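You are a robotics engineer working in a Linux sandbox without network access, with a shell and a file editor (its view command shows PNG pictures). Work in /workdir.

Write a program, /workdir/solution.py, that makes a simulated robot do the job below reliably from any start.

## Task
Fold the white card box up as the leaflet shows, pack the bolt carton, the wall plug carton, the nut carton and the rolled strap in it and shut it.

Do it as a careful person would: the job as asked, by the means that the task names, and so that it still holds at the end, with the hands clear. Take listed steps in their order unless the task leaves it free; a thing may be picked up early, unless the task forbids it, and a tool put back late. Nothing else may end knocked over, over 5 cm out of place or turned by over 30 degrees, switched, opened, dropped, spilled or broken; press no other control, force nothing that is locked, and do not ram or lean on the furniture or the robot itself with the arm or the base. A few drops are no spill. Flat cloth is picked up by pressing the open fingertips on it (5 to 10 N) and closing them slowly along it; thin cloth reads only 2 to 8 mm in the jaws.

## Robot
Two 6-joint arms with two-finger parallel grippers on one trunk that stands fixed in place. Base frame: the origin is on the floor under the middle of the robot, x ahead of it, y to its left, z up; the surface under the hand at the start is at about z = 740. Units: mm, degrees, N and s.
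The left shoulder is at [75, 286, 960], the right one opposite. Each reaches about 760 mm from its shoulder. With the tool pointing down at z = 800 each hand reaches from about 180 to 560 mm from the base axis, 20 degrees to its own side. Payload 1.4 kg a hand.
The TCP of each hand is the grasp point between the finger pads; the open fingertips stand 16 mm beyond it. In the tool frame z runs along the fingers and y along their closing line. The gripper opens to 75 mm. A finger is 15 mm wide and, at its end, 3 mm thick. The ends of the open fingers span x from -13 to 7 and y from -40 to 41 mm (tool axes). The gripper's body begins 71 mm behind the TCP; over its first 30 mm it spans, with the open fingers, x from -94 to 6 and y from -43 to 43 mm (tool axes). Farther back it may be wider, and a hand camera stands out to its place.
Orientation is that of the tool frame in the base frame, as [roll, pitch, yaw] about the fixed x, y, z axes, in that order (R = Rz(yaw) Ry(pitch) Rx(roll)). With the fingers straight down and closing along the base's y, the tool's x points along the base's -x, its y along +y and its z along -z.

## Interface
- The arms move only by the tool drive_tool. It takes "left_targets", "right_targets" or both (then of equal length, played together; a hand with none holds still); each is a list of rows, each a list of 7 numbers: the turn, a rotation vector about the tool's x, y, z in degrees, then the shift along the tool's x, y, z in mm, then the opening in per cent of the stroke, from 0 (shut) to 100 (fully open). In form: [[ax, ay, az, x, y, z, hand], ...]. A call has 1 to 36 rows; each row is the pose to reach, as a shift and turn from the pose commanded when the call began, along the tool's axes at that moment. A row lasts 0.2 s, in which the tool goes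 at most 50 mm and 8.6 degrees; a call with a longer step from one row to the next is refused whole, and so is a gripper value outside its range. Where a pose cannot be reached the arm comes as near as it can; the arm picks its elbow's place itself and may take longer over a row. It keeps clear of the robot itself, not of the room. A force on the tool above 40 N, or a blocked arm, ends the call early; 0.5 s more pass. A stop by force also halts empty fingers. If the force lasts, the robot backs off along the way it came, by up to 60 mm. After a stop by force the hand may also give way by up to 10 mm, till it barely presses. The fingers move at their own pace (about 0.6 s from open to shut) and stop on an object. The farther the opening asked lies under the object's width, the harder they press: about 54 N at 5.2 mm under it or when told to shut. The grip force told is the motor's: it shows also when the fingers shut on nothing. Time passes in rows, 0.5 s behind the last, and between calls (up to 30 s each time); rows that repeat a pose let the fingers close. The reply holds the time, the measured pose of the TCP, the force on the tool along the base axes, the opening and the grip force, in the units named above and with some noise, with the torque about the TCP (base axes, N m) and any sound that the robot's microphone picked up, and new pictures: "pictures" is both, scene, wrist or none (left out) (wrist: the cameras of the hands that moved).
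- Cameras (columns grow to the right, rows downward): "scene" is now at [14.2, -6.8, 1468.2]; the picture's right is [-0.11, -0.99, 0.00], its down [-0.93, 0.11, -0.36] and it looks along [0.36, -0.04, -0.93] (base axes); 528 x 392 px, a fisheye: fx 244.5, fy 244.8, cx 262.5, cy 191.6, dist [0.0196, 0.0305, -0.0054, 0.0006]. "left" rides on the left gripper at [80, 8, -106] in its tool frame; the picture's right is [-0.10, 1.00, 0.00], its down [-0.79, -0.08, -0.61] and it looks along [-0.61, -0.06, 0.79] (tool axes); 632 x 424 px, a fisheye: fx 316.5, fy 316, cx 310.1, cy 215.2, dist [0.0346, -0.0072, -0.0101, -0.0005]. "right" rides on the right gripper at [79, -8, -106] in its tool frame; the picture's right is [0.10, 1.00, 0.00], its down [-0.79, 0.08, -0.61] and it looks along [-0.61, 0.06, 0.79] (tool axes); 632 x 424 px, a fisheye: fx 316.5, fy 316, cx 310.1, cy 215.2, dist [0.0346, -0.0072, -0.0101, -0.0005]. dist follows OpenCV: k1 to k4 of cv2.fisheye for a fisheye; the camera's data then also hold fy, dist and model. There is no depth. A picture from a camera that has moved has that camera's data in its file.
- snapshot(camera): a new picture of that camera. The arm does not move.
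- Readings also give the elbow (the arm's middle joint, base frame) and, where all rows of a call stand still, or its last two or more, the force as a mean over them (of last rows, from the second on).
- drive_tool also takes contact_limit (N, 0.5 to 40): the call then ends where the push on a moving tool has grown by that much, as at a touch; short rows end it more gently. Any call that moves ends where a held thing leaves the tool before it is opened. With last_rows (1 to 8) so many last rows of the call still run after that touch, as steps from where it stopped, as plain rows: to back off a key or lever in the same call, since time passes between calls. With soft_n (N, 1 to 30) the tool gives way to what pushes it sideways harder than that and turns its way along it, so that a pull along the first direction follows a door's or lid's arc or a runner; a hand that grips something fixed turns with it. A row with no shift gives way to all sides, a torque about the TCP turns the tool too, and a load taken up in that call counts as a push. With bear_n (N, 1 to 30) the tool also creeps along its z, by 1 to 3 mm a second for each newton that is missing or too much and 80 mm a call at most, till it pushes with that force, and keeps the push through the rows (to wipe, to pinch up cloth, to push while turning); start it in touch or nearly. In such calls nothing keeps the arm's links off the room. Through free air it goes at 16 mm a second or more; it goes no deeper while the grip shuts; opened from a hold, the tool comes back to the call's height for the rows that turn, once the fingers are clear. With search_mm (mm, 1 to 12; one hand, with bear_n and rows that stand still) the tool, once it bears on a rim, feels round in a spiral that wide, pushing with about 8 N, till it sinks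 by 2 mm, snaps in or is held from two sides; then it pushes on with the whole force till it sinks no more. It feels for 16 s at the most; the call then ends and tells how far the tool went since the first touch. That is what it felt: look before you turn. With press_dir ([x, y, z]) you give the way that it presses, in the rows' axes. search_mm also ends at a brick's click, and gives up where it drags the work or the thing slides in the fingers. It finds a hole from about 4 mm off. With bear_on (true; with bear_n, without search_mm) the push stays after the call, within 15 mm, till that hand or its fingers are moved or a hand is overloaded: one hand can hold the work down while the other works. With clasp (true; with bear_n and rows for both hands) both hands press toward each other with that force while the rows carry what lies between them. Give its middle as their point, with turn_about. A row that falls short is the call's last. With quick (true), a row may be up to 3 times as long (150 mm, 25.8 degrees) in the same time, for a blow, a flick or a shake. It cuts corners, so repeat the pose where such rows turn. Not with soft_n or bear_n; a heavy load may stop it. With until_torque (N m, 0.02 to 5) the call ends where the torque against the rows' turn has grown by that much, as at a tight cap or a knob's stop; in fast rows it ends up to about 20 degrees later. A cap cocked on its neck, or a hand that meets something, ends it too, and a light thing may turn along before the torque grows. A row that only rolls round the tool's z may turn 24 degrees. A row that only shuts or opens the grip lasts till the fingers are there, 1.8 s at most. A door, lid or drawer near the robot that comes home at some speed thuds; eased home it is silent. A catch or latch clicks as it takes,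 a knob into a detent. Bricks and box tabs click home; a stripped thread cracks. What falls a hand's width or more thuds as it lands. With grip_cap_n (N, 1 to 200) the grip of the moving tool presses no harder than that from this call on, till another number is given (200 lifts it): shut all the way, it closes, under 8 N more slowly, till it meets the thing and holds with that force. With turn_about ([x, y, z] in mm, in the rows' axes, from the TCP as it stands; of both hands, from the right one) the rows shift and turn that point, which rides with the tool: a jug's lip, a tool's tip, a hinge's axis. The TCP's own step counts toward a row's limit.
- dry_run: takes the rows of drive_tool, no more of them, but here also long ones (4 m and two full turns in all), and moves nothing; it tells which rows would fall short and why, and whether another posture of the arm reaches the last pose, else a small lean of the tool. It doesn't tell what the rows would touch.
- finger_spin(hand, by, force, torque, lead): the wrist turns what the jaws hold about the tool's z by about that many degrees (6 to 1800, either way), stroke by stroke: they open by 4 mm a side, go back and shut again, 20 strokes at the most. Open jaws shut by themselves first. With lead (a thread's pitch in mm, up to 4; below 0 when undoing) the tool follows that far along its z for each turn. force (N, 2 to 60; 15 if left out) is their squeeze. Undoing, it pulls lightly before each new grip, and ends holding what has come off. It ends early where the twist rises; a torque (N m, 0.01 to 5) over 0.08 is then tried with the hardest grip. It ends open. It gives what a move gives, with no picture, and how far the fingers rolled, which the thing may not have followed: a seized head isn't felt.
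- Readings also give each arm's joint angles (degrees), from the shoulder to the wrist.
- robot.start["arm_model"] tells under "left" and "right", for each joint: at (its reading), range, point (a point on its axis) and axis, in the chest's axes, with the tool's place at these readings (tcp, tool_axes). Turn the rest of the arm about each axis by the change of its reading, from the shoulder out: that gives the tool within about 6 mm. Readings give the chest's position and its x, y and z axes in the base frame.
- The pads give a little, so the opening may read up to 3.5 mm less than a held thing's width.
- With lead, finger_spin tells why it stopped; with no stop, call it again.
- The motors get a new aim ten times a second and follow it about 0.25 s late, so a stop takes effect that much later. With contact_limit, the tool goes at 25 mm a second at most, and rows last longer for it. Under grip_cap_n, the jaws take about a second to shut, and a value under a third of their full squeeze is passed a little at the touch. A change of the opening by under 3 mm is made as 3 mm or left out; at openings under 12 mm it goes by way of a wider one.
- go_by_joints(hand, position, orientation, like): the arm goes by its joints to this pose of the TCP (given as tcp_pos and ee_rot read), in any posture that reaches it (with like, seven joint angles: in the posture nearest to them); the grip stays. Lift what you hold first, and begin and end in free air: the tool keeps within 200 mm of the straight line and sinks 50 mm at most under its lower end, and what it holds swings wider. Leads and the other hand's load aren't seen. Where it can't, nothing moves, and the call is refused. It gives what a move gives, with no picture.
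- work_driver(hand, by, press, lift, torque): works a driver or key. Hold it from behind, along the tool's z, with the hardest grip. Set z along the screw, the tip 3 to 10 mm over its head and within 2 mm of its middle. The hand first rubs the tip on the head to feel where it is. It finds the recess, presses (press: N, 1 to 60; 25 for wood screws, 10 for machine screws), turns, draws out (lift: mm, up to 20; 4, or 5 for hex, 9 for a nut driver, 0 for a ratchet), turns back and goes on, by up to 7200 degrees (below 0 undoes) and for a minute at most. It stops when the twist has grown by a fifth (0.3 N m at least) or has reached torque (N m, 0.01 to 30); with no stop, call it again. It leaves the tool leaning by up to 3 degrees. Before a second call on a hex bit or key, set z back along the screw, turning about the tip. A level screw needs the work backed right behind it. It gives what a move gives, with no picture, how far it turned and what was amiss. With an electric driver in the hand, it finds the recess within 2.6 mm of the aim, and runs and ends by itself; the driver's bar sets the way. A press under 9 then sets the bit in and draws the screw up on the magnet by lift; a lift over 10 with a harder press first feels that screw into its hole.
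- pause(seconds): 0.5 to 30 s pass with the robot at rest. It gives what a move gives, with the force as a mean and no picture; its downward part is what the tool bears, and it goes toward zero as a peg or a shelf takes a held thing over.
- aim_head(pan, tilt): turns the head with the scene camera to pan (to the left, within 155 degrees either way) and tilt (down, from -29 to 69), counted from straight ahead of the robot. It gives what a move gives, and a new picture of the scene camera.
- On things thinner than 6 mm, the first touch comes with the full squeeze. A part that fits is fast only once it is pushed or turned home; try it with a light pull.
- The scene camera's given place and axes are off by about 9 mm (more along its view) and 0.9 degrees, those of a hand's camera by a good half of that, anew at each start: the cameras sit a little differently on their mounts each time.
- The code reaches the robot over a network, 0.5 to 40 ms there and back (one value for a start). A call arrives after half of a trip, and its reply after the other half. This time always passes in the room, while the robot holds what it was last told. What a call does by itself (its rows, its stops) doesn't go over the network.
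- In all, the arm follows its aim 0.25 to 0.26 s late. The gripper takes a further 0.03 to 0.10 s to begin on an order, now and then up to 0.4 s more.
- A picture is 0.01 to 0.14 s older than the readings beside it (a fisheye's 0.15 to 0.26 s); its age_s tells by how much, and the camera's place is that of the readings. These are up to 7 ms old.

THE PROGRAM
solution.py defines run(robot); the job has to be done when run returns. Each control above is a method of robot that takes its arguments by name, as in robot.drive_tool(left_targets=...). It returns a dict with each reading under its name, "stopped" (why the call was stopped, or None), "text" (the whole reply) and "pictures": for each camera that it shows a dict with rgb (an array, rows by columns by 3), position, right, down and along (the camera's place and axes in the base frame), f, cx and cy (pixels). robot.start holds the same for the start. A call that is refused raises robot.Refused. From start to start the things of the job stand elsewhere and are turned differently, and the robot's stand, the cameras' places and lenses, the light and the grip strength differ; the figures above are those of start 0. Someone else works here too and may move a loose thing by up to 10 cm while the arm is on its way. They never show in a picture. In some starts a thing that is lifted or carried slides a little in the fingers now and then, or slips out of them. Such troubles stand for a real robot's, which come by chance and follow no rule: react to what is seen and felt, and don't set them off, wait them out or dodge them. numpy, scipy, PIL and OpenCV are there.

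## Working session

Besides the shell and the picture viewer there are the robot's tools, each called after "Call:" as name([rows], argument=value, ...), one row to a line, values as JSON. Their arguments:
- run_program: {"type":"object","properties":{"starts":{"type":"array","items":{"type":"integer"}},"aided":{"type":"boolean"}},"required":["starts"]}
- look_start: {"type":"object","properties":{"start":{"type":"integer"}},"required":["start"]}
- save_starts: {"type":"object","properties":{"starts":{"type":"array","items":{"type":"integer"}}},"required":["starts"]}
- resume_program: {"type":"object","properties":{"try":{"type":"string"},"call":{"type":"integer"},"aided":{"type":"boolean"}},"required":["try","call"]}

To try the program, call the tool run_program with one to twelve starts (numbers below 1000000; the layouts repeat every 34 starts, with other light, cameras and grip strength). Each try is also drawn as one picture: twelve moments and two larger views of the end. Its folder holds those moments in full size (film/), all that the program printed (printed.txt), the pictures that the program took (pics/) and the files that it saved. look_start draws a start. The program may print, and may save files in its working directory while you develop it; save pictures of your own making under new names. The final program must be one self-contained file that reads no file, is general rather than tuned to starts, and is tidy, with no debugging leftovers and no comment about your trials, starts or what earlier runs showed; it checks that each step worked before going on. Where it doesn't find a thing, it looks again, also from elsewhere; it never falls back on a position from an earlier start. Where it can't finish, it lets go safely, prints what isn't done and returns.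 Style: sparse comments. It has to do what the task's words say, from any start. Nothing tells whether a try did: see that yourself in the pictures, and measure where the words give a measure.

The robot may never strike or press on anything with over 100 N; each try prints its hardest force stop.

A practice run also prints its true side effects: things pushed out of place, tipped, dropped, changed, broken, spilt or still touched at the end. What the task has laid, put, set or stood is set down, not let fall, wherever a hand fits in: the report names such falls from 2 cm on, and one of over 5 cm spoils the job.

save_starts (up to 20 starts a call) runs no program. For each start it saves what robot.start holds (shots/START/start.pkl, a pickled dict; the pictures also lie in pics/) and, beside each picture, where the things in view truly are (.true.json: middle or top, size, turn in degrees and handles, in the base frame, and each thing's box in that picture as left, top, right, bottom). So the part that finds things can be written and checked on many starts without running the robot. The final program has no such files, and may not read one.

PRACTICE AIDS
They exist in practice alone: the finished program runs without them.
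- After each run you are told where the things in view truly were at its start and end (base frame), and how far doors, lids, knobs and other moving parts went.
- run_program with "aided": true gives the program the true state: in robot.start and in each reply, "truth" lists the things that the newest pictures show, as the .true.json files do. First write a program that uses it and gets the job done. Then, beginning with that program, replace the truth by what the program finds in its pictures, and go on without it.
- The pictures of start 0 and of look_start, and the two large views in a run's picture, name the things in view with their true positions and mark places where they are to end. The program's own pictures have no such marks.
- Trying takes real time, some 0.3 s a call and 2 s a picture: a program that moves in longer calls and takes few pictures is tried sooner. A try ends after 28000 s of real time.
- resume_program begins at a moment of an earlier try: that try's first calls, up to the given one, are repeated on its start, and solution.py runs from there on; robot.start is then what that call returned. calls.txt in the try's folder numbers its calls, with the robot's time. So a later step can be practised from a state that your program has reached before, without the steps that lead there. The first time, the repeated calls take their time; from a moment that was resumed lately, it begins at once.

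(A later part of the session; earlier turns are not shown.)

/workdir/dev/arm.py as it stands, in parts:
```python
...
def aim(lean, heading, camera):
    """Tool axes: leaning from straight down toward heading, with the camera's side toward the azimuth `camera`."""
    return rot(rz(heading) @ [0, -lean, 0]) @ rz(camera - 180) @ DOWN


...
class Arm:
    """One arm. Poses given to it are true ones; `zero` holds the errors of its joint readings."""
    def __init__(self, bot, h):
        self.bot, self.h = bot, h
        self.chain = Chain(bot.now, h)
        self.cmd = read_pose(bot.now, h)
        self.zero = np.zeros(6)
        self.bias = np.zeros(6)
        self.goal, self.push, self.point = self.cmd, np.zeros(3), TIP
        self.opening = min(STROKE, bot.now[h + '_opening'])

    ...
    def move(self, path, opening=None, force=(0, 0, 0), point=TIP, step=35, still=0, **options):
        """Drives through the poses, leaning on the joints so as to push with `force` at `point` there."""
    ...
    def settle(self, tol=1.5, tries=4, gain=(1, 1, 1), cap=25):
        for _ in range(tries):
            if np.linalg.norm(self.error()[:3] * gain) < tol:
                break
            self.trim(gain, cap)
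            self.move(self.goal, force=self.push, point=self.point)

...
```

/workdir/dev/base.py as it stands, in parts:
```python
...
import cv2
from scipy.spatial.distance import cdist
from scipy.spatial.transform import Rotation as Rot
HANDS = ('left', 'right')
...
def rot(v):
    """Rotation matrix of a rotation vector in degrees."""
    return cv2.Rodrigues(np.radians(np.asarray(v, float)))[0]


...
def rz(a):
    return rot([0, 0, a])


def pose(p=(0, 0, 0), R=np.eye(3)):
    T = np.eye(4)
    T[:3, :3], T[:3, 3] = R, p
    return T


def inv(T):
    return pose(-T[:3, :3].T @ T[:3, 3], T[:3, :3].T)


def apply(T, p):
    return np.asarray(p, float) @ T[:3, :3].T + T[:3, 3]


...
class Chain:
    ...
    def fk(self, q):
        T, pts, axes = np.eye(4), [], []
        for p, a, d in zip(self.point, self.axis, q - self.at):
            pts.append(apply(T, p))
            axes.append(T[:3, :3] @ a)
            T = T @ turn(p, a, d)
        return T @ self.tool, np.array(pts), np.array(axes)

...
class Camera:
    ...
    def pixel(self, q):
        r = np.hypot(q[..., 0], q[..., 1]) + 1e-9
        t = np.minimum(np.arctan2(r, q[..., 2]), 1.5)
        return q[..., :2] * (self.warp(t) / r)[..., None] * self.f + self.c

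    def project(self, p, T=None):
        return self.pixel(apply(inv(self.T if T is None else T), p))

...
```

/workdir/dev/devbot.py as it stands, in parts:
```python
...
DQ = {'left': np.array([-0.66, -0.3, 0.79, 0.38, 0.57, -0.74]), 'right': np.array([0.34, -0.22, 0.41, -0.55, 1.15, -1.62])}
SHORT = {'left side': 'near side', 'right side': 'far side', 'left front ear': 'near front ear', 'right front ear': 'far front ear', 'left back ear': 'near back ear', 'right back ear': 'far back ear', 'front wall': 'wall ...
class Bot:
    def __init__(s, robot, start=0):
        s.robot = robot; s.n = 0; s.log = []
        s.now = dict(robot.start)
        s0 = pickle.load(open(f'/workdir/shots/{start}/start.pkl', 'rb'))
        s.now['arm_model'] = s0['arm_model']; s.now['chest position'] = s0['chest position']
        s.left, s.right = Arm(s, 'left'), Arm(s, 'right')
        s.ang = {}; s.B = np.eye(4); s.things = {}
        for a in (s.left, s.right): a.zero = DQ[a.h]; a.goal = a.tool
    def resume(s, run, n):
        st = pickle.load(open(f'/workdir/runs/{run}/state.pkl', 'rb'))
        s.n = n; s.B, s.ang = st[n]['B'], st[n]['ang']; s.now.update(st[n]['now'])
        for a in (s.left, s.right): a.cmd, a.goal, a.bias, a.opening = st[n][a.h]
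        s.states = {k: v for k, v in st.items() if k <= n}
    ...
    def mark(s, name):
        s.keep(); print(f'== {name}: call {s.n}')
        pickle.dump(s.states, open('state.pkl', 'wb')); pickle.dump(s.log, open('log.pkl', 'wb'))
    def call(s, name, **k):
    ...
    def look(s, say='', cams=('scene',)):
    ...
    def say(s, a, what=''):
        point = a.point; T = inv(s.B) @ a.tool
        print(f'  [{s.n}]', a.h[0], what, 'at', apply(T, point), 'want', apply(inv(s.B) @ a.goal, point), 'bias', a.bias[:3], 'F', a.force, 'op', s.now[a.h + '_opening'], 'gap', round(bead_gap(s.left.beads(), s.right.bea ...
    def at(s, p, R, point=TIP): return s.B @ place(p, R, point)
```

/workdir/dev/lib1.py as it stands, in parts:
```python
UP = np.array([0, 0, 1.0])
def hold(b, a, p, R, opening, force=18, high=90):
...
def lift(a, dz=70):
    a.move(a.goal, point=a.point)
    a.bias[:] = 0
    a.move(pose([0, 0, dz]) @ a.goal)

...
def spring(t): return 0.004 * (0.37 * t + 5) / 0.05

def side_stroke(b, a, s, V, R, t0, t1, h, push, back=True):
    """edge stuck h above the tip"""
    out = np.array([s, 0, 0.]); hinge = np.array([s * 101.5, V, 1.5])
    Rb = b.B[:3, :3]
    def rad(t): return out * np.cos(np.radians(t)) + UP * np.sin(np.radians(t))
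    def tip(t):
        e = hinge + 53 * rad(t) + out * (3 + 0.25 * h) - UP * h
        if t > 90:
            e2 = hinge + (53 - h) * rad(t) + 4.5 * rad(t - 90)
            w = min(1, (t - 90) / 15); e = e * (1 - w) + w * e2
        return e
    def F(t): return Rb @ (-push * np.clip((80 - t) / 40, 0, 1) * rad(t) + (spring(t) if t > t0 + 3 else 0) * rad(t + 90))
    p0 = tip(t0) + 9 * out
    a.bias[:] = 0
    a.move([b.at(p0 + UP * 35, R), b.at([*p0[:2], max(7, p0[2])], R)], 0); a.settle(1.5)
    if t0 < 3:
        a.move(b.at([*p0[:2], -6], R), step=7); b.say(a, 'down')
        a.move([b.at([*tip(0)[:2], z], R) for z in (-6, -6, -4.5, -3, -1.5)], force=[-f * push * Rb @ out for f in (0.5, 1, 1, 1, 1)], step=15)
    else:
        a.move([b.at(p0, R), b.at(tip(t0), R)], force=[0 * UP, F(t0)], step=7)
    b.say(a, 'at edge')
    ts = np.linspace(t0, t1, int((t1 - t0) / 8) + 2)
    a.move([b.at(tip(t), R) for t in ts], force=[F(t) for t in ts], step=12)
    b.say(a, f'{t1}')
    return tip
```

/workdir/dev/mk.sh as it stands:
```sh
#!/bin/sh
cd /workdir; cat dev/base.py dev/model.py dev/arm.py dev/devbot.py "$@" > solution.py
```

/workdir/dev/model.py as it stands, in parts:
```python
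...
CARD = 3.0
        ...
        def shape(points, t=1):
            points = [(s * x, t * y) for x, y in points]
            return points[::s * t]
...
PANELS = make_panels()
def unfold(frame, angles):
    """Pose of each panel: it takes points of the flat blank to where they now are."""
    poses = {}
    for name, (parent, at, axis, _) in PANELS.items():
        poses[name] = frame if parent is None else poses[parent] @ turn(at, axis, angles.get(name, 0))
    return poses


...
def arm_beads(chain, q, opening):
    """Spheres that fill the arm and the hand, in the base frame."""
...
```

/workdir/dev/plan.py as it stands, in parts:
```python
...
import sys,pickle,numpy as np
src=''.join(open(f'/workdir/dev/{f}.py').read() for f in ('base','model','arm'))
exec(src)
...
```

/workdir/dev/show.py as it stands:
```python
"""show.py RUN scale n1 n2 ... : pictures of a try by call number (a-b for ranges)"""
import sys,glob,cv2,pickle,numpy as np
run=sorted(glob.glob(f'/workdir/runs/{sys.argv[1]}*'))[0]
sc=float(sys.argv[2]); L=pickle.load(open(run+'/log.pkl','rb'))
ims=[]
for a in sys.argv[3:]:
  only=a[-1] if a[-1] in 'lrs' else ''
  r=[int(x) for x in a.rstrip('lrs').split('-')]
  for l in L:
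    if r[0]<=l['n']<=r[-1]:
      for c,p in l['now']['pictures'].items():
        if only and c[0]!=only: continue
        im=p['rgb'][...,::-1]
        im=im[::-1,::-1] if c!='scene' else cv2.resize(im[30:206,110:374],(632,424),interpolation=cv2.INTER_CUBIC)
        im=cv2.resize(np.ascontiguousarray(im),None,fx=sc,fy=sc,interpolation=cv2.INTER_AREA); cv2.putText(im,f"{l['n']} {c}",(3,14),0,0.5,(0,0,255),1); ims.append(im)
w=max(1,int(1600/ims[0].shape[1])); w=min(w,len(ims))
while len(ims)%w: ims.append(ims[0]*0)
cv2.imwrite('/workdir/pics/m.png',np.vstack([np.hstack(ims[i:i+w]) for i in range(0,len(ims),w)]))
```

Call:
run_program(starts=[0], aided=true)

```text
start 0: the program ran to its end; ended at 53 s after 49 calls; force stops 0; side effects: fittings box is still touched; picture: runs/020_start0/film.png
truly, at the start (base frame, mm): white card box middle [452.0, 74.0, 741.0], turned -4.0 degrees; bolt carton middle [624.0, -226.0, 763.0], turned -79.0 degrees; white card box inside top [453.0, 76.0, 743.0], turned -4.0 degrees; wall plug carton middle [557.0, -260.0, 763.0], turned -79.0 degrees; nut carton middle [476.0, -225.0, 763.0], turned -79.0 degrees; rolled strap middle [431.0, -311.0, 763.0], turned -79.0 degrees; white card box left side middle [325.0, 84.0, 741.0], turned to 0.0 degrees (shut 90.0, open 0.0); white card box left front ear middle [318.0, -19.0, 741.0], turned to -0.0 degrees (shut 90.0, open 0.0); white card box left back ear middle [332.0, 186.0, 741.0], turned to 0.0 degrees (shut 90.0, open 0.0); wax tin middle [420.0, -415.0, 761.0], turned -90.0 degrees; white card box inner wall middle [441.0, -88.0, 741.0], turned to -0.0 degrees (shut 90.0, open 0.0); fittings board middle [522.0, -247.0, 746.0], turned -79.0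 degrees; white card box wall top middle [443.0, -58.0, 741.0], turned to -0.0 degrees (shut 90.0, open 0.0); white card box front wall middle [445.0, -29.0, 741.0], turned to -0.0 degrees (shut 90.0, open 0.0); wax pad middle [380.0, -488.0, 750.0], turned -90.0 degrees; white card box back wall middle [460.0, 178.0, 741.0], turned to -0.0 degrees (shut 90.0, open 0.0)
truly, at the end (base frame, mm): white card box middle [399.0, 210.0, 741.0], turned -2.0 degrees; white card box inside top [399.0, 212.0, 743.0], turned -2.0 degrees; wall plug carton middle [557.0, -260.0, 763.0], turned -79.0 degrees; nut carton middle [476.0, -225.0, 763.0], turned -79.0 degrees; white card box front wall middle [395.0, 107.0, 742.0], turned to 0.1 degrees (shut 90.0, open 0.0); white card box left side middle [271.0, 216.0, 741.0], turned to -0.1 degrees (shut 90.0, open 0.0); white card box wall top middle [394.0, 77.0, 742.0], turned to 0.0 degrees (shut 90.0, open 0.0); white card box inner wall middle [392.0, 48.0, 742.0], turned to 0.0 degrees (shut 90.0, open 0.0); white card box right front ear middle [523.0, 102.0, 742.0], turned to 0.1 degrees (shut 90.0, open 0.0); white card box right side middle [527.0, 205.0, 742.0], turned to 0.2 degrees (shut 90.0, open 0.0); white card box left back ear middle [276.0, 318.0, 742.0], turned to 0.3 degrees (shut 90.0, open 0.0); white card box left front ear middle [267.0, 113.0, 741.0], turned to -0.0 degrees (shut 90.0, open 0.0); white card box back wall middle [404.0, 313.0, 741.0], turned to 0.0 degrees (shut 90.0, open 0.0); white card box right back ear middle [531.0, 307.0, 742.0], turned to 0.3 degrees (shut 90.0, open 0.0); white card box left lid wing middle [291.0, 419.0, 742.0], turned to 0.1 degrees (shut 90.0, open 0.0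); white card box lid middle [408.0, 411.0, 742.0], turned to -0.0 degrees (shut 90.0, open 0.0)
truly, parts that move: white card box left side turns from 90 (shut) to 0 (open) degrees: 0 at the start, -0.8 to 3.5 on the way, -0.1 at the end; white card box left front ear turns from 90 (shut) to 0 (open) degrees: -0 at the start, -0 to -0 on the way, -0 at the end; white card box left back ear turns from 90 (shut) to 0 (open) degrees: 0 at the start, 0 to 0.3 on the way, 0.3 at the end; white card box inner wall turns from 90 (shut) to 0 (open) degrees: -0 at the start, -0 to -0 on the way, 0 at the end; white card box wall top turns from 90 (shut) to 0 (open) degrees: -0 at the start, -0 to -0 on the way, 0 at the end; white card box front wall turns from 90 (shut) to 0 (open) degrees: -0 at the start, -0 to 0.1 on the way, 0.1 at the end; white card box back wall turns from 90 (shut) to 0 (open) degrees: -0 at the start, -0 to 0.1 on the way, 0 at the end; white card box right side turns from 90 (shut) to 0 (open) degrees: 0 at the start, 0 to 0.3 on the way, 0.2 at the end
  [7] l hold at [-2.5 31.   0.4] want [ 0.  30.   2.1] bias [-0.4 -0.7  0. ] F [ 2.  -2.2 14.8] op 74.8 gap 272
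  [11] l dragged at [-74.2 172.6   0.4] want [-74.4 171.1   2.1] bias [-5.1 -3.7  0. ] F [ 2.7 -0.6 12.9] op 74.6 gap 399
  [14] look drag ([398.0, 208.0, 742.0], -2.0, 0) 
  [21] r hold at [ 30.4 -54.   -2. ] want [ 30.  -55.    2.8] bias [3.6 0.8 0. ] F [-1.8 -4.9 20.2] op 0.0 gap 114
  [22] look held ([398.0, 209.0, 741.0], -2.0, 0) 
== held: call 22
  [27] l down at [-170.1    3.7   -4.2] want [-166.9    0.    -6. ] bias [-1.2  2.3  0.6] F [-0.1  0.2  1.5] op 0.0 gap 54
  [28] l at edge at [-159.7    1.4   -1.7] want [-157.9    0.    -1.5] bias [-1.2  2.3  0.6] F [-3.5  0.4 -2.4] op 0.0 gap 52
  [29] l 45 at [-128.6   -3.7   37.8] want [-142.4    0.    37.5] bias [-1.2  2.3  0.6] F [-0.5 -0.2 -1.1] op 0.0 gap 47
  [30] look  ([399.0, 210.0, 741.0], -2.0, 0) ns=-1
  [32] look rest ([399.0, 210.0, 741.0], -2.0, 0) ns=-1
  [38] l down at [-169.2    2.6   -4.3] want [-166.1    0.    -6. ] bias [-2.3  0.7  0.2] F [-0.1  0.2  1.4] op 0.0 gap 53
  [39] l at edge at [-160.3    1.8   -2.1] want [-157.1    0.    -1.5] bias [-2.3  0.7  0.2] F [-2.3  0.7 -2.6] op 0.0 gap 52
  [40] l 135 at [-62.4  -2.   45.3] want [-66.    0.   43.4] bias [-2.3  0.7  0.2] F [-2.2  0.8  0.7] op 0.0 gap 42
  [41] look  ([399.0, 210.0, 741.0], -2.0, 0) 
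  [44] l  at [-65.2  -0.3  42.1] want [-66.    0.   43.4] bias [-9.7  3.  -1.2] F [-0.4 -0.2  1.4] op 0.0 gap 41
  [45] look  ([399.0, 210.0, 741.0], -2.0, 0) 
  [49] look rest ([399.0, 210.0, 741.0], -2.0, 0) 
== end: call 49
```

```bash
cd /workdir; python3 - <<'E'
s=open('dev/lib1.py').read()
s=s[:s.index('def side_stroke')]+'''def side_stroke(b, a, s, V, R, t0, t1, h, push):
    """edge stuck h above the tip of the outer finger"""
    out = np.array([s, 0, 0.]); hinge = np.array([s * 101.5, V, 1.5])
    Rb = b.B[:3, :3]; sg = np.sign(R[:, 1] @ out)
    def rad(t): return out * np.cos(np.radians(t)) + UP * np.sin(np.radians(t))
    def op(t): return np.interp(t, [70, 120], [75, 25])
    def P(t): return np.array([0, sg * op(t) / 2, 16])
    def tip(t):
        e = hinge + 53 * rad(t) + R[:, 2] * h
        e2 = hinge + (53 - h) * rad(t) + 1.5 * rad(t - 90)
        w = np.clip((t - 65) / 20, 0, 1)
        return e * (1 - w) + w * e2
    def T(t, d=0): return b.at(tip(t) + d, R, P(t))
    def F(t): return Rb @ (-push * np.clip((80 - t) / 40, 0, 1) * rad(t) + (spring(t) if t > t0 + 3 else 0) * rad(t + 90))
    p0 = tip(t0) + 9 * out
    a.bias[:] = 0
    a.move([b.at(p0 + UP * 35, R, P(0)), b.at([*p0[:2], max(7, p0[2])], R, P(0))], 75, point=P(0)); a.settle(1.5)
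    if t0 < 3:
        a.move(b.at([*p0[:2], -5], R, P(0)), step=7, point=P(0)); b.say(a, 'down')
        a.move([b.at([*tip(0)[:2], z], R, P(0)) for z in (-5, -5, -4, -3, -1.5)], force=[-f * push * Rb @ out for f in (0.5, 1, 1, 1, 1)], step=15, point=P(0))
    else:
        a.move([T(t0, 9 * out), T(t0)], force=[0 * UP, F(t0)], step=7, point=P(0))
    b.say(a, 'at edge')
    ts = np.linspace(t0, t1, int((t1 - t0) / 8) + 2)
    a.move([T(t) for t in ts], [op(t) for t in ts], force=[F(t) for t in ts], step=12, point=P(t1))
    b.say(a, f'{t1}')
    return T, op
'''
open('dev/lib1.py','w').write(s)
E
cat > dev/exp8.py <<'E'

def side(b, L, s):
    name = 'near side' if s < 0 else 'far side'; R = aim(8, 0 if s < 0 else 180, 90)
    for push in (6, 9, 12):
        t0 = b.ang.get(name, 0)
        if t0 > 10: break
        T, op = side_stroke(b, L, s, 0, R, 0, 45, 1.5, push); b.look(f'push {push}', ('left',))
        L.move([T(t, np.array([s * (45 - t) / 3, 0, 0])) for t in (35, 20)]); b.look('rest', ('left',))
    t0 = b.ang[name]
    if t0 < 5: return
    T, op = side_stroke(b, L, s, 0, R, t0, 135, min(16, 53 * np.sin(np.radians(t0)) - 1), 4); b.look('', ('left',))
    L.settle(2); b.say(L); b.look('', ('left',)); b.call('pause', seconds=3)
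    ts = (120, 100, 80, 65)
    L.move([T(t) for t in ts], [op(t) for t in ts]); b.look('rest', ('left', 'scene'))
    lift(L, 70)

def run(robot):
    b = Bot(robot); L, Rt = b.left, b.right
    b.resume('020_start0', 22)
    side(b, L, -1)
    b.mark('near')
    lift(L, 20); L.move(b.at([130, 40, 110], aim(0, 0, 90)))
    lift(Rt, 60); Rh = aim(38, 70, 160); hold(b, Rt, [-10, -55], Rh, 0, 20, 60)
    b.look('', ('left',))
    b.mark('held')
    side(b, L, 1)
    b.mark('end')
E
dev/mk.sh dev/lib1.py dev/exp8.py; python3 dev/fake.py | grep -v look | head
```

```text
== near: call 43
== held: call 52
== end: call 73
```

Call:
resume_program(try="020_start0", call=22, aided=true)

```text
start 0: the program ran to its end; ended at 112 s after 90 calls; force stops 0; side effects: fittings box is still touched; picture: runs/021_start0/film.png
truly, at the start (base frame, mm): white card box middle [452.0, 74.0, 741.0], turned -4.0 degrees; bolt carton middle [624.0, -226.0, 763.0], turned -79.0 degrees; white card box inside top [453.0, 76.0, 743.0], turned -4.0 degrees; wall plug carton middle [557.0, -260.0, 763.0], turned -79.0 degrees; nut carton middle [476.0, -225.0, 763.0], turned -79.0 degrees; rolled strap middle [431.0, -311.0, 763.0], turned -79.0 degrees; white card box left side middle [325.0, 84.0, 741.0], turned to 0.0 degrees (shut 90.0, open 0.0); white card box left front ear middle [318.0, -19.0, 741.0], turned to -0.0 degrees (shut 90.0, open 0.0); white card box left back ear middle [332.0, 186.0, 741.0], turned to 0.0 degrees (shut 90.0, open 0.0); wax tin middle [420.0, -415.0, 761.0], turned -90.0 degrees; white card box inner wall middle [441.0, -88.0, 741.0], turned to -0.0 degrees (shut 90.0, open 0.0); fittings board middle [522.0, -247.0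, 746.0], turned -79.0 degrees; white card box wall top middle [443.0, -58.0, 741.0], turned to -0.0 degrees (shut 90.0, open 0.0); white card box front wall middle [445.0, -29.0, 741.0], turned to -0.0 degrees (shut 90.0, open 0.0); wax pad middle [380.0, -488.0, 750.0], turned -90.0 degrees; white card box back wall middle [460.0, 178.0, 741.0], turned to -0.0 degrees (shut 90.0, open 0.0)
truly, at the end (base frame, mm): white card box middle [399.0, 218.0, 741.0], turned -1.0 degrees; bolt carton middle [624.0, -226.0, 763.0], turned -79.0 degrees; white card box inside top [399.0, 220.0, 743.0], turned -1.0 degrees; wall plug carton middle [557.0, -260.0, 763.0], turned -79.0 degrees; white card box front wall middle [397.0, 115.0, 742.0], turned to 0.1 degrees (shut 90.0, open 0.0); white card box wall top middle [397.0, 85.0, 742.0], turned to -0.0 degrees (shut 90.0, open 0.0); white card box inner wall middle [396.0, 55.0, 742.0], turned to -0.0 degrees (shut 90.0, open 0.0); white card box left front ear middle [289.0, 117.0, 767.0], turned to -0.5 degrees (shut 90.0, open 0.0); white card box left side middle [291.0, 220.0, 767.0], turned to 76.4 degrees (shut 90.0, open 0.0); white card box right side middle [526.0, 216.0, 750.0], turned to 19.2 degrees (shut 90.0, open 0.0); white card box right front ear middle [524.0, 113.0, 750.0], turned to 0.0 degrees (shut 90.0, open 0.0); white card box right back ear middle [527.0, 318.0, 750.0], turned to 0.2 degrees (shut 90.0, open 0.0); white card box back wall middle [401.0, 321.0, 741.0], turned to 0.0 degrees (shut 90.0, open 0.0); white card box left back ear middle [293.0, 322.0, 767.0], turned to -0.5 degrees (shut 90.0, open 0.0); fittings box leaflet middle [728.0, 136.0, 883.0], turned -92.0 degrees;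 white card box right lid wing middle [519.0, 420.0, 742.0], turned to 0.2 degrees (shut 90.0, open 0.0)
truly, parts that move: white card box left side turns from 90 (shut) to 0 (open) degrees: 0 at the start, 0 to 134.5 on the way, 76.4 at the end; white card box left front ear turns from 90 (shut) to 0 (open) degrees: -0 at the start, -0.6 to -0 on the way, -0.5 at the end; white card box left back ear turns from 90 (shut) to 0 (open) degrees: 0 at the start, -0.5 to 0.3 on the way, -0.5 at the end; white card box inner wall turns from 90 (shut) to 0 (open) degrees: -0 at the start, -0 to -0 on the way, -0 at the end; white card box wall top turns from 90 (shut) to 0 (open) degrees: -0 at the start, -0 to -0 on the way, -0 at the end; white card box front wall turns from 90 (shut) to 0 (open) degrees: -0 at the start, -0 to 0.1 on the way, 0.1 at the end; white card box back wall turns from 90 (shut) to 0 (open) degrees: -0 at the start, -0 to 0.1 on the way, 0 at the end; white card box right side turns from 90 (shut) to 0 (open) degrees: 0 at the start, 0 to 24 on the way, 19.2 at the end
6.4  -0.   28.7] bias [-0.7  0.6  0.3] F [-4.   1.6  2.9] op 25.2 gap 38
  [41] look  ([400.0, 211.0, 741.0], -3.0, 0) ns=128
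  [43] l  at [-78.2   0.5  28.8] want [-77.3  -1.1  28.7] bias [10.2 -5.8  1. ] F [-5.9  2.5  1.8] op 25.2 gap 35
  [44] look  ([400.0, 211.0, 741.0], -3.0, 0) ns=134
  [48] look rest ([400.0, 211.0, 741.0], -3.0, 0) ns=80
== near: call 50
  [61] r hold at [-12.2 -55.9  -2.2] want [-10.  -55.    2.2] bias [ 1.9 -0.5  0. ] F [-3.  -6.  21.7] op 0.0 gap 58
  [62] look  ([402.0, 215.0, 741.0], -2.0, 0) ns=76
== held: call 62
  [68] l down at [159.4   1.7  -1.3] want [163.3   0.   -5. ] bias [-3.5 -0.2 -1.3] F [-0.7  0.1  6.8] op 74.4 gap 42
  [69] l at edge at [156.4   0.6  -1.2] want [154.3   0.   -1.5] bias [-3.5 -0.2 -1.3] F [ 5.6 -0.8  4.2] op 74.8 gap 38
  [70] l 45 at [115.8   2.6  30.1] want [138.8   0.   37.5] bias [-3.5 -0.2 -1.3] F [ 3.2 -0.3 -0.7] op 74.4 gap 27
  [71] look push 6 ([402.0, 215.0, 741.0], -2.0, 0) ns=76
  [73] look rest ([402.0, 215.0, 741.0], -2.0, 0) ns=76
  [79] l down at [160.3   0.5  -1.4] want [163.3   0.   -5. ] bias [-2.   1.8 -2.2] F [-3.4 -0.3  6.2] op 74.4 gap 42
  [80] l at edge at [153.    0.6  -1.9] want [154.3   0.   -1.5] bias [-2.   1.8 -2.2] F [1.  0.  4.6] op 74.8 gap 36
  [81] l 45 at [112.    3.7  26.1] want [138.8   0.   37.5] bias [-2.   1.8 -2.2] F [ 4.  -1.3 -0.6] op 74.4 gap 28
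  [82] look push 9 ([401.0, 216.0, 741.0], -2.0, 0) ns=76
  [84] look rest ([401.0, 216.0, 741.0], -2.0, 0) ns=76
  [90] l down at [156.9   2.1  -1.2] want [163.3   0.   -5. ] bias [-2.7  2.3 -1.7] F [-0.2 -1.4  7.8] op 74.2 gap 41
  [91] l at edge at [152.3   1.   -2.2] want [154.3   0.   -1.5] bias [-2.7  2.3 -1.7] F [ 7.7 -1.9  7.2] op 75.0 gap 36
  [92] l 45 at [138.7   2.1  24.8] want [138.8   0.   37.5] bias [-2.7  2.3 -1.7] F [ 9.  -0.7  0.3] op 75.0 gap 36
  [93] look push 12 ([399.0, 218.0, 741.0], -1.0, 0) fs=14 ns=76
  [95] look rest ([399.0, 218.0, 741.0], -1.0, 0) fs=7 ns=76
  [101] l at edge at [147.3   1.2   1.9] want [153.4  -0.    2.5] bias [0.5 0.7 3.2] F [ 5.2 -0.7 -0.5] op 74.8 gap 37
  [102] l 135 at [55.9  3.6 36. ] want [68.7 -0.  36.4] bias [0.5 0.7 3.2] F [ 2.9 -1.3 -0.3] op 24.8 gap 19
  [103] look  ([399.0, 218.0, 741.0], -1.0, 0) fs=19 ns=76
  [105] l  at [69.9  0.2 37.6] want [68.7 -0.  36.4] bias [11.5 -1.6  0.2] F [1.1 0.6 0.9] op 24.8 gap 17
  [106] look  ([399.0, 218.0, 741.0], -1.0, 0) fs=19 ns=76
  [110] look rest ([399.0, 218.0, 741.0], -1.0, 0) fs=19 ns=76
== end: call 112
```

```bash
cd /workdir; head -14 runs/021_start0/printed.txt; python3 dev/show.py 021 0.8 29-48l 93
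```

```text
  [28] l down at [-165.4    1.6   -3.9] want [-163.3    0.    -5. ] bias [1.1 0.8 0.8] F [ 0.1 -0.1  1.2] op 75.0 gap 42
  [29] l at edge at [-155.6   -0.    -2.1] want [-154.3   -0.    -1.5] bias [1.1 0.8 0.8] F [-3.7  0.  -2.4] op 75.0 gap 34
  [30] l 45 at [-138.1    1.6   36.2] want [-138.8   -0.    37.5] bias [1.1 0.8 0.8] F [-3.6  1.4 -2.5] op 75.0 gap 44
  [31] look push 6 ([399.0, 210.0, 741.0], -3.0, 0) ns=49
  [33] look rest ([399.0, 210.0, 741.0], -3.0, 0) ns=21
  [39] l at edge at [-152.4    0.6    5.6] want [-148.9   -0.     4.4] bias [-0.7  0.6  0.3] F [-3.9  1.3  0.5] op 75.0 gap 38
  [40] l 135 at [-83.1   3.4  29. ] want [-76.4  -0.   28.7] bias [-0.7  0.6  0.3] F [-4.   1.6  2.9] op 25.2 gap 38
  [41] look  ([400.0, 211.0, 741.0], -3.0, 0) ns=128
  [43] l  at [-78.2   0.5  28.8] want [-77.3  -1.1  28.7] bias [10.2 -5.8  1. ] F [-5.9  2.5  1.8] op 25.2 gap 35
  [44] look  ([400.0, 211.0, 741.0], -3.0, 0) ns=134
  [48] look rest ([400.0, 211.0, 741.0], -3.0, 0) ns=80
== near: call 50
  [61] r hold at [-12.2 -55.9  -2.2] want [-10.  -55.    2.2] bias [ 1.9 -0.5  0. ] F [-3.  -6.  21.7] op 0.0 gap 58
  [62] look  ([402.0, 215.0, 741.0], -2.0, 0) ns=76
```

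View /workdir/pics/m.png

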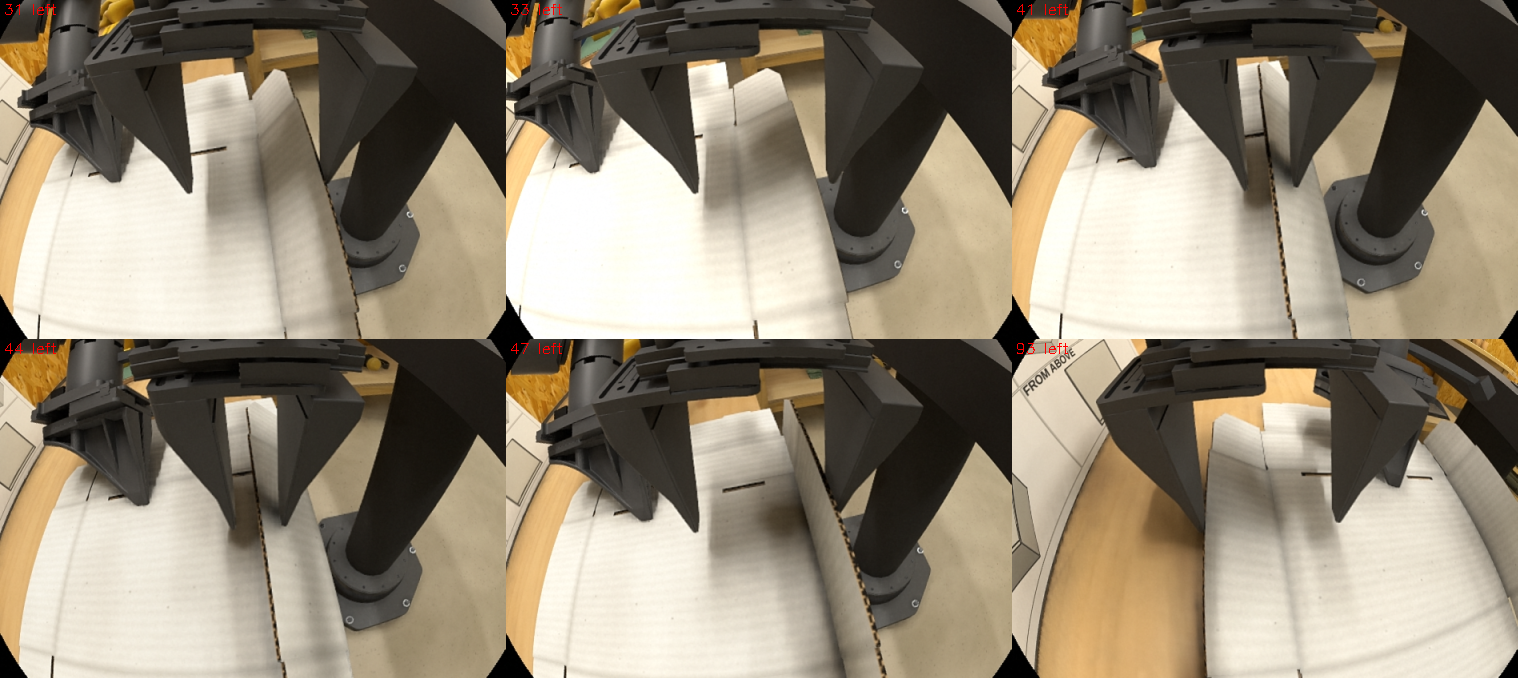

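```bash
cd /workdir; cat > dev/sight.py <<'E'


NAMES = list(PANELS)
SLOTS = [np.array([(s * 38, -72), (s * 38, -67), (s * 74, -67), (s * 74, -72)][::s], float) for s in (1, -1)]
CORNER = np.array([-170, -200])


def label_map():
    """Which panel each square millimetre of the flat blank belongs to, -1 for none."""
    labels = np.full((530, 341), -1, np.int32)
    for k, name in enumerate(NAMES):
        cv2.fillPoly(labels, [np.int32((PANELS[name][3] - CORNER) * 16)], k, shift=4)
    return labels


LABELS = label_map()


def label_at(p):
    i = np.clip(np.nan_to_num(p[..., :2] - CORNER).round(), 0, [340, 529]).astype(int)
    return LABELS[i[..., 1], i[..., 0]]


def make_edges(length=16):
    """Short pieces of the blank's cut edges and creases."""
    rows = []
    for k, name in enumerate(NAMES):
        parent, at, axis, outline = PANELS[name]
        for ring in [outline] + SLOTS * (parent is None):
            for a, b in zip(ring, np.roll(ring, -1, 0)):
                size = np.linalg.norm(b - a)
                if size < 9:
                    continue
                t, n = (b - a) / size, int(np.ceil(size / length))
                out = np.array([t[1], -t[0]])
                for s in (np.arange(n) + 0.5) / n:
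                    p = a + t * (1.5 + s * (size - 3))
                    other = label_at(p + 1.6 * out) if ring is outline else -1
                    if other < 0 or NAMES[other] == parent:
                        rows.append([k, other >= 0, *p, CARD / 2, *(t * (size - 3) / n / 2), 0, *out, 0])
    rows = np.array(rows)
    return rows[:, 0].astype(int), rows[:, 1] > 0, rows[:, 2:5], rows[:, 5:8], rows[:, 8:]


EDGE_PANEL, EDGE_CREASE, EDGE_AT, EDGE_HALF, EDGE_OUT = make_edges()


def carried_by(name):
    return [name] + [n for k in NAMES if PANELS[k][0] == name for n in carried_by(k)]


EDGE_ON = {name: np.isin(EDGE_PANEL, [NAMES.index(n) for n in carried_by(name)]) for name in NAMES}


def first_card(eye, points, poses):
    """Distance from the eye to the first panel along the rays to the points."""
    rays = points - eye
    rays /= np.linalg.norm(rays, axis=1)[:, None]
    nearest = np.full(len(points), np.inf)
    for k, T in enumerate(poses):
        e, d = (eye - T[:3, 3]) @ T[:3, :3], rays @ T[:3, :3]
        t = (CARD / 2 - e[2]) / (d[:, 2] + 1e-9)
        hit = (t > 0) & (t < nearest) & (label_at(e + t[:, None] * d) == k)
        nearest[hit] = t[hit]
    return nearest


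class View(Camera):
    """A picture made ready for finding the card's edges in it."""

    def __init__(self, pic):
        super().__init__(pic)
        self.read = self.T
        self.grey = cv2.GaussianBlur(self.rgb[..., 2].astype(np.float32), (0, 0), 0.7) + 12

    def mask(self, balls):
        """Notes where the robot hides the view."""
        hidden = np.zeros(self.grey.shape, np.uint8)
        q = apply(inv(self.T), balls[:, :3])
        far = np.linalg.norm(q, axis=1)
        keep = (far > 1.1 * balls[:, 3]) & (q[:, 2] > 0.15 * far)
        for (u, v), r in zip(self.pixel(q[keep]), np.arcsin(balls[keep, 3] / far[keep]) * self.f[0]):
            cv2.circle(hidden, (int(u), int(v)), int(1.1 * r + 2), 1, -1)
        rgb = self.rgb.astype(int)
        dark = (rgb.max(2) < 0.42 * np.percentile(rgb.max(2), 92)) & (rgb[..., 0] < 1.3 * rgb[..., 2] + 6)
        dark = cv2.dilate(cv2.morphologyEx(dark.astype(np.uint8), cv2.MORPH_OPEN, np.ones((7, 7))), np.ones((5, 5)))
        near = cv2.dilate(hidden, np.ones((31, 31)))
        v, u = np.indices(hidden.shape)
        rim = np.hypot(u - self.c[0], v - self.c[1]) > RIM * self.f[0]
        self.hidden = (hidden | (dark & near) | rim).astype(np.float32)

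    def edges(self, frame, angles, among=None):
        """The pieces of edge that should show: index, place, pixel, half length and normal in pixels, and
        whether the card should be the brighter side."""
        poses = np.array(list(unfold(frame, angles).values()))
        i = np.arange(len(EDGE_AT)) if among is None else np.flatnonzero(among)
        bend = np.array([angles.get(n, 0) for n in NAMES])[EDGE_PANEL[i]]
        i = i[~EDGE_CREASE[i] | (bend > 40)]
        R, eye, crease = poses[EDGE_PANEL[i], :3, :3], self.T[:3, 3], EDGE_CREASE[i]
        p, half, out = (np.einsum('nij,nj->ni', R, x[i]) for x in (EDGE_AT, EDGE_HALF, EDGE_OUT))
        p += poses[EDGE_PANEL[i], :3, 3]
        sight = eye - p
        far = np.linalg.norm(sight, axis=1)
        across = np.cross(half, sight)
        across *= (np.sign((across * out).sum(1)) / (np.linalg.norm(across, axis=1) + 1e-9))[:, None]
        open_beyond = np.isinf(first_card(eye, p + across * (3 + far / 150)[:, None], poses))
        face = R[:, :, 2] * np.sign((R[:, :, 2] * sight).sum(1))[:, None]
        p = p + CARD / 2 * np.where(crease[:, None], across, face)
        clear = first_card(eye, p, poses) > far - 5
        uv = self.project(p)
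        t = self.project(p + half) - uv
        size = np.linalg.norm(t, axis=1)
        normal = t[:, ::-1] * [1, -1] / (size[:, None] + 1e-9)
        normal *= np.sign(((self.project(p + across) - uv) * normal).sum(1))[:, None]
        sure = open_beyond | ((out * sight).sum(1) > 0.25 * far)
        ok = clear & (open_beyond | ~crease) & (size > 0.8) & (self.sample(self.hidden, uv, 1) < 0.5)
        return [x[ok] for x in (i, p, uv, t, normal, sure)]

    @staticmethod
    def sample(image, uv, outside):
        return map_coordinates(image, [uv[..., 1], uv[..., 0]], order=1, cval=outside)

    def contrast(self, uv, t, normal, sure, reach):
        """Offsets along the normals and the step in brightness at each."""
        s = np.arange(-reach - 1, reach + 1.01, 0.5)
        q = uv[:, None, None] + s[:, None, None] * normal[:, None, None] + np.linspace(-1, 1, 7)[:, None] * t[:, None, None]
        level = self.sample(self.grey, q, 1).mean(2)
        step = (level[:, :-4] - level[:, 4:]) / np.maximum(level[:, :-4], level[:, 4:])
        hidden = self.sample(self.hidden, q[:, :, ::3], 1).max(2) > 0.1
        return s[2:-2], np.where(sure[:, None], step, np.abs(step)) * ~(hidden[:, :-4] | hidden[:, 4:])


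RIM = 1.09
FAINT = 0.045


class Belief:
    """Where the box is, how it is folded, and how far off the arms' readings and the cameras' mounts are."""

    def __init__(self):
        spreads = {'box': [1, 1, 1], 'bench': [3], 'head': [5, 5, 7, 0.7, 0.7, 0.7]}
        for h in HANDS:
            spreads.update({h + ' zero': [1, 1, 1, 1.8, 1.8, 2.5], h + ' slack': [1] * 6,
                            h + ' mount': [3, 3, 4, 0.4, 0.4, 0.4]})
        spreads.update({name: [0.3] for name in NAMES[1:]})
        ends = np.cumsum([len(s) for s in spreads.values()])
        self.index = {k: np.arange(e - len(s), e) for (k, s), e in zip(spreads.items(), ends)}
        self.x = np.zeros(ends[-1])
        self.P = np.diag(np.concatenate(list(spreads.values())) ** 2.0)
        self['bench'] = 740

    def __getitem__(self, key):
        x = self.x[self.index[key]]
        return x if len(x) > 1 else x[0]

    def __setitem__(self, key, value):
        self.x[self.index[key]] = value

    def spread(self, key):
        return np.sqrt(np.diag(self.P)[self.index[key]]).max()

    def reset(self, key, value, spread):
        i = self.index[key]
        self.x[i], self.P[i], self.P[:, i] = value, 0, 0
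        self.P[i, i] = np.square(spread)

    def loosen(self, key, spread):
        i = self.index[key]
        self.P[i, i] += np.square(spread)

    @property
    def frame(self):
        x, y, yaw = self['box']
        return pose([x, y, self['bench']], rz(yaw))

    @property
    def angles(self):
        return {name: self[name] for name in NAMES[1:]}

    def aim_view(self, view, arm):
        """Puts the view's camera where it is believed to be. Gives the motions that its unknowns stand for."""
        T, moves, key = view.read, [], 'head'
        if arm:
            key, q = arm.h + ' mount', arm.joints
            true, pts, axes = arm.chain.fk(q + self[arm.h + ' zero'] + self[arm.h + ' slack'])
            T = true @ inv(arm.chain.fk(q)[0]) @ T
            moves = [(i, p, a) for k in (' zero', ' slack') for i, p, a in zip(self.index[arm.h + k], pts, axes)]
        view.T = T = T @ pose(self[key][:3], rot(self[key][3:]))
        return moves + [(i, p, a) for i, p, a in zip(self.index[key], [None] * 3 + [T[:3, 3]] * 3, [*T[:3, :3].T] * 2)]

    def slopes(self, view, moves, i, p, normal):
        """How far each piece of edge moves in the picture with each unknown."""
        uv = view.project(p)
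        g = np.stack([((view.project(p + 0.1 * e) - uv) * normal).sum(1) * 10 for e in np.eye(3)], 1)

        def slope(at, axis):
            return g @ axis if at is None else np.radians((np.cross(axis, p - at) * g).sum(1))
        J = np.zeros((len(p), len(self.x)))
        for k, at, axis in moves:
            J[:, k] = -slope(at, axis)
        J[:, self.index['box']] = np.c_[g[:, :2], slope(self.frame[:3, 3], np.eye(3)[2])]
        J[:, self.index['bench']] = g[:, 2:]
        for name, T in list(unfold(self.frame, self.angles).items())[1:]:
            _, at, axis, _ = PANELS[name]
            J[:, self.index[name][0]] = EDGE_ON[name][i] * slope(apply(T, at), T[:3, :3] @ axis)
        return J

    def fit(self, views, rounds=(40, 25, 14, 8, 5, 3, 2.5), skip=()):
        """Fits the model's edges to the pictures. Gives the number of edges found and of those looked for."""
        x0, weight, P = self.x.copy(), np.linalg.inv(self.P), self.P
        among = ~np.any([EDGE_ON[n] for n in skip] + [EDGE_CREASE & False], 0)
        for widest in rounds:
            J, miss, noise, looked = [], [], [], 0
            for view, arm in views:
                moves = self.aim_view(view, arm)
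                i, p, uv, t, normal, sure = view.edges(self.frame, self.angles, among)
                slopes = self.slopes(view, moves, i, p, normal)
                reach = np.clip(2.5 * np.sqrt(((slopes @ self.P) * slopes).sum(1)), 2.5, widest)
                s, step = view.contrast(uv, t, normal, sure, np.ceil(widest))
                peak = (step >= np.roll(step, 1, 1)) & (step >= np.roll(step, -1, 1)) & (step > FAINT)
                peak[:, [0, -1]] = False
                k = (peak * np.sqrt(np.clip(step, 0, 0.5)) * np.maximum(0, 1 - (s / reach[:, None]) ** 2 * 0.6)
                     * (np.abs(s) <= reach[:, None])).argmax(1)
                n = np.flatnonzero(k > 0)
                a, b, c = (step[n, k[n] + d] for d in (-1, 0, 1))
                J.append(slopes[n])
                miss.append(s[k[n]] + 0.25 * (a - c) / (a - 2 * b + c - 1e-9))
                noise.append(np.hypot(np.maximum(0.5, reach[n] / 5), 150 / np.linalg.norm(p[n] - view.T[:3, 3], axis=1))
                             * np.clip(0.15 / b, 1, 2))
                looked += sure.sum()
            J, miss, noise = np.vstack(J), np.concatenate(miss), np.concatenate(noise)
            dx = np.zeros(len(x0))
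            for soft in (16, 4, 1.5, 1, 1):
                w = 1 / (noise ** 2 + (miss - J @ dx) ** 2 / soft)
                P = np.linalg.inv(weight + (J.T * w) @ J)
                dx = P @ (J.T @ (w * miss) - weight @ (self.x - x0))
            self.x = self.x + dx
        for view, arm in views:
            self.aim_view(view, arm)
        self.P = (P + P.T) / 2
        return int((np.abs(miss - J @ dx) < 1.5 * noise).sum()), int(looked)

    def scan(self, views, name, angles, slack=1.5):
        """How well the pictures show the panel at each of the angles."""
        scores = np.zeros(len(angles))
        for view, _ in views:
            for k, angle in enumerate(angles):
                i, _, uv, t, normal, sure = view.edges(self.frame, {**self.angles, name: angle}, EDGE_ON[name] & ~EDGE_CREASE)
                step = np.clip(view.contrast(uv, t, normal, sure, slack)[1].max(1), 0, 0.2) / 0.2
                scores[k] += ((step - np.where(sure, 0.35, 0.15)) * np.minimum(np.linalg.norm(t, axis=1) / 6, 1)).sum()
        return scores
E
sed -i 's/from scipy.spatial.distance/from scipy.ndimage import map_coordinates\nfrom scipy.spatial.distance/' dev/base.py
cat > dev/vt.py <<'E'
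"""offline vision tests"""
import sys,pickle,glob,time,numpy as np
src=''.join(open(f'/workdir/dev/{f}.py').read() for f in ('base','model','arm','sight'))
exec(src)
np.set_printoptions(suppress=True,linewidth=190,precision=1)
SHORT = {'left side': 'near side', 'right side': 'far side', 'left front ear': 'near front ear', 'right front ear': 'far front ear', 'left back ear': 'near back ear', 'right back ear': 'far back ear', 'front wall': 'wall', 'wall top': 'top', 'inner wall': 'inner', 'back wall': 'back', 'lid': 'lid', 'lid flap': 'flap', 'left lid wing': 'near wing', 'right lid wing': 'far wing'}
class B0: pass
def setup(start=0):
    b=B0(); b.now=pickle.load(open(f'/workdir/shots/{start}/start.pkl','rb')); b.left,b.right=Arm(b,'left'),Arm(b,'right'); return b
def truth(now):
    ang={SHORT[t['name'][15:]]:t['now'] for t in now.get('truth',[]) if 'now' in t and t['name'][15:] in SHORT}
    box=[t for t in now.get('truth',[]) if t['name']=='white card box']
    return (box[0]['centre'][:2]+[box[0]['yaw']] if box else None),ang
def make_view(b,bel,cam,pic):
    v=View(pic); arm=None if cam=='scene' else getattr(b,cam)
    bel.aim_view(v,arm); balls=[]
    for a in (b.left,b.right):
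        s=arm_beads(a.chain,a.joints+bel[a.h+' zero']+bel[a.h+' slack']*(a is arm),b.now[a.h+'_opening'])
        if a is arm: s=s[np.linalg.norm(s[:,:3]-v.T[:3,3],axis=1)>60]
        else: s[:,3]+=4
        balls.append(s)
    v.mask(np.vstack(balls)); return v,arm
def draw(v,bel,K=1.0,flip=True):
    im=v.rgb[...,::-1].copy(); im[v.hidden>0]=im[v.hidden>0]*[1,0.7,1]
    im=cv2.resize(im,None,fx=K,fy=K,interpolation=cv2.INTER_AREA if K<1 else cv2.INTER_CUBIC)
    i,p,uv,t,n,sure=v.edges(bel.frame,bel.angles); s,st=v.contrast(uv,t,n,sure,1.5)
    for a,d,su,g in zip(uv,t,sure,st.max(1)):
        col=((0,200,0) if su else (255,160,0)) if g>FAINT else ((0,0,255) if su else (0,160,255))
        cv2.line(im,tuple(np.int32(((a-d*.6+.5)*K-.5)*16)),tuple(np.int32(((a+d*.6+.5)*K-.5)*16)),col,1,cv2.LINE_AA,4)
    return np.ascontiguousarray(im[::-1,::-1]) if flip else im
def montage(ims,w=3):
    H,W=max(i.shape[0] for i in ims),max(i.shape[1] for i in ims)
    ims=[np.pad(i,((0,H-i.shape[0]),(0,W-i.shape[1]),(0,0))) for i in ims]; w=min(w,len(ims))
    while len(ims)%w: ims.append(ims[0]*0)
    cv2.imwrite('/workdir/pics/m.png',np.vstack([np.hstack(ims[i:i+w]) for i in range(0,len(ims),w)]))
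E
cat > dev/t_v1.py <<'E'
exec(open('/workdir/dev/vt.py').read())
print(len(EDGE_AT))
b=setup(0); bel=Belief(); bel.reset('box',[452,74,-4],[3,3,1])
SL=[0.1,0.15,0.2,0.5,0.4,0.4]
for l in pickle.load(open('runs/008_start0/log.pkl','rb')):
    if l['h'] in HANDS and l['r'].get('pictures'):
        h=l['h']; b.now=l['r']; bel.reset(h+' slack',0,SL); t=time.time()
        v=make_view(b,bel,h,l['r']['pictures'][h]); r=bel.fit([v])
        print(h[0],r,bel['box'],round(bel['bench'],1),bel[h+' zero'],bel[h+' slack'],bel[h+' mount'],round(time.time()-t,2))
pickle.dump((bel.x,bel.P),open('dev/bel0.pkl','wb'))
E
python3 dev/t_v1.py | awk 'NR<6||NR%4==0'
```

```text
295
l (58, 52) [451.2  73.4  -3.9] 740.2 [-0.7  0.3  0.2  0.4  0.  -1.5] [-0.  0.  0.  0.  0. -0.] [ 0.7 -0.7  0.3  0.  -0.  -0. ] 0.06
l (93, 85) [448.7  75.7  -4.2] 739.7 [-0.4 -0.3  0.4  0.9  0.2 -1.3] [ 0.   0.  -0.  -0.   0.1  0.1] [-1.  -5.4  0.5 -0.2 -0.1  0. ] 0.06
l (105, 108) [448.3  75.9  -4.2] 739.1 [-0.4 -0.1  0.5  0.7  0.3 -1.2] [ 0.   0.  -0.  -0.1  0.1 -0. ] [-0.6 -5.2  0.4 -0.1 -0.1 -0. ] 0.06
l (70, 74) [448.9  75.8  -4.1] 738.2 [-0.2 -0.1  0.4  0.7  0.4 -1. ] [ 0.  -0.1 -0.   0.   0.   0. ] [ 0.6 -5.9  0.8 -0.2 -0.1 -0.1] 0.05
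l (59, 61) [448.4  76.   -4. ] 737.5 [-0.2 -0.2  0.8  0.2  0.7 -0.9] [ 0.   0.1 -0.   0.3  0.1 -0.3] [ 0.6 -5.3  1.4 -0.1 -0.2 -0.2] 0.05
l (137, 129) [448.5  75.9  -4. ] 736.8 [-0.1 -0.2  1.  -0.   0.7 -0.8] [-0.  -0.1 -0.  -0.   0.   0.4] [ 0.9 -5.4  1.8 -0.2 -0.2 -0.2] 0.06
l (99, 99) [448.5  76.1  -4. ] 737.7 [-0.1 -0.2  1.   0.1  0.7 -0.8] [-0.2  0.1 -0.2  0.2 -0.1  0.1] [ 0.9 -4.7  1.9 -0.1 -0.2 -0.2] 0.05
l (48, 53) [448.3  76.2  -4. ] 737.8 [-0.1 -0.3  0.9  0.2  0.6 -0.8] [ 0.  -0.1 -0.   0.2 -0.2  0.1] [ 0.9 -4.8  1.7 -0.1 -0.2 -0.2] 0.04
l (45, 54) [448.2  76.2  -4. ] 737.8 [-0.1 -0.2  0.9  0.3  0.6 -0.9] [ 0.1 -0.   0.   0.1 -0.2 -0.1] [ 0.9 -4.9  1.8 -0.2 -0.2 -0.2] 0.04
r (112, 108) [449.2  77.8  -3.8] 737.5 [ 0.6 -0.   0.1 -0.6  1.4 -1.4] [ 0.  -0.   0.1 -0.3  0.2  0.1] [ 2.7  0.8  4.1 -0.1 -0.1 -0.2] 0.05
r (61, 59) [448.9  76.9  -3.9] 737.2 [ 0.9  0.2  0.3 -0.7  1.1 -1.3] [ 0.   0.   0.   0.1 -0.2  0.3] [ 1.1  1.4  3.8 -0.3 -0.4 -0.4] 0.05
r (75, 90) [449.3  77.4  -3.7] 737.2 [ 0.8  0.3 -0.  -0.6  1.1 -1.4] [-0.1 -0.  -0.  -0.2  0.2  0.2] [ 0.7  1.2  3.9 -0.3 -0.4 -0.4] 0.05
r (122, 109) [449.5  77.4  -3.7] 737.0 [ 0.8  0.3  0.  -0.6  1.2 -1.5] [-0.1 -0.1  0.3 -0.1  0.2 -0.1] [ 0.7  1.1  4.  -0.4 -0.4 -0.4] 0.05
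r (129, 115) [449.4  76.9  -3.7] 736.9 [ 0.8  0.3  0.1 -0.7  1.2 -1.5] [ 0.  -0.   0.2  0.1 -0.  -0.1] [ 0.5  1.2  4.1 -0.4 -0.3 -0.4] 0.06
r (74, 80) [449.5  77.   -3.7] 736.9 [ 0.8  0.3  0.1 -0.6  1.2 -1.5] [-0.1 -0.   0.  -0.3 -0.  -0.2] [ 0.3  1.1  4.2 -0.4 -0.3 -0.3] 0.05
```

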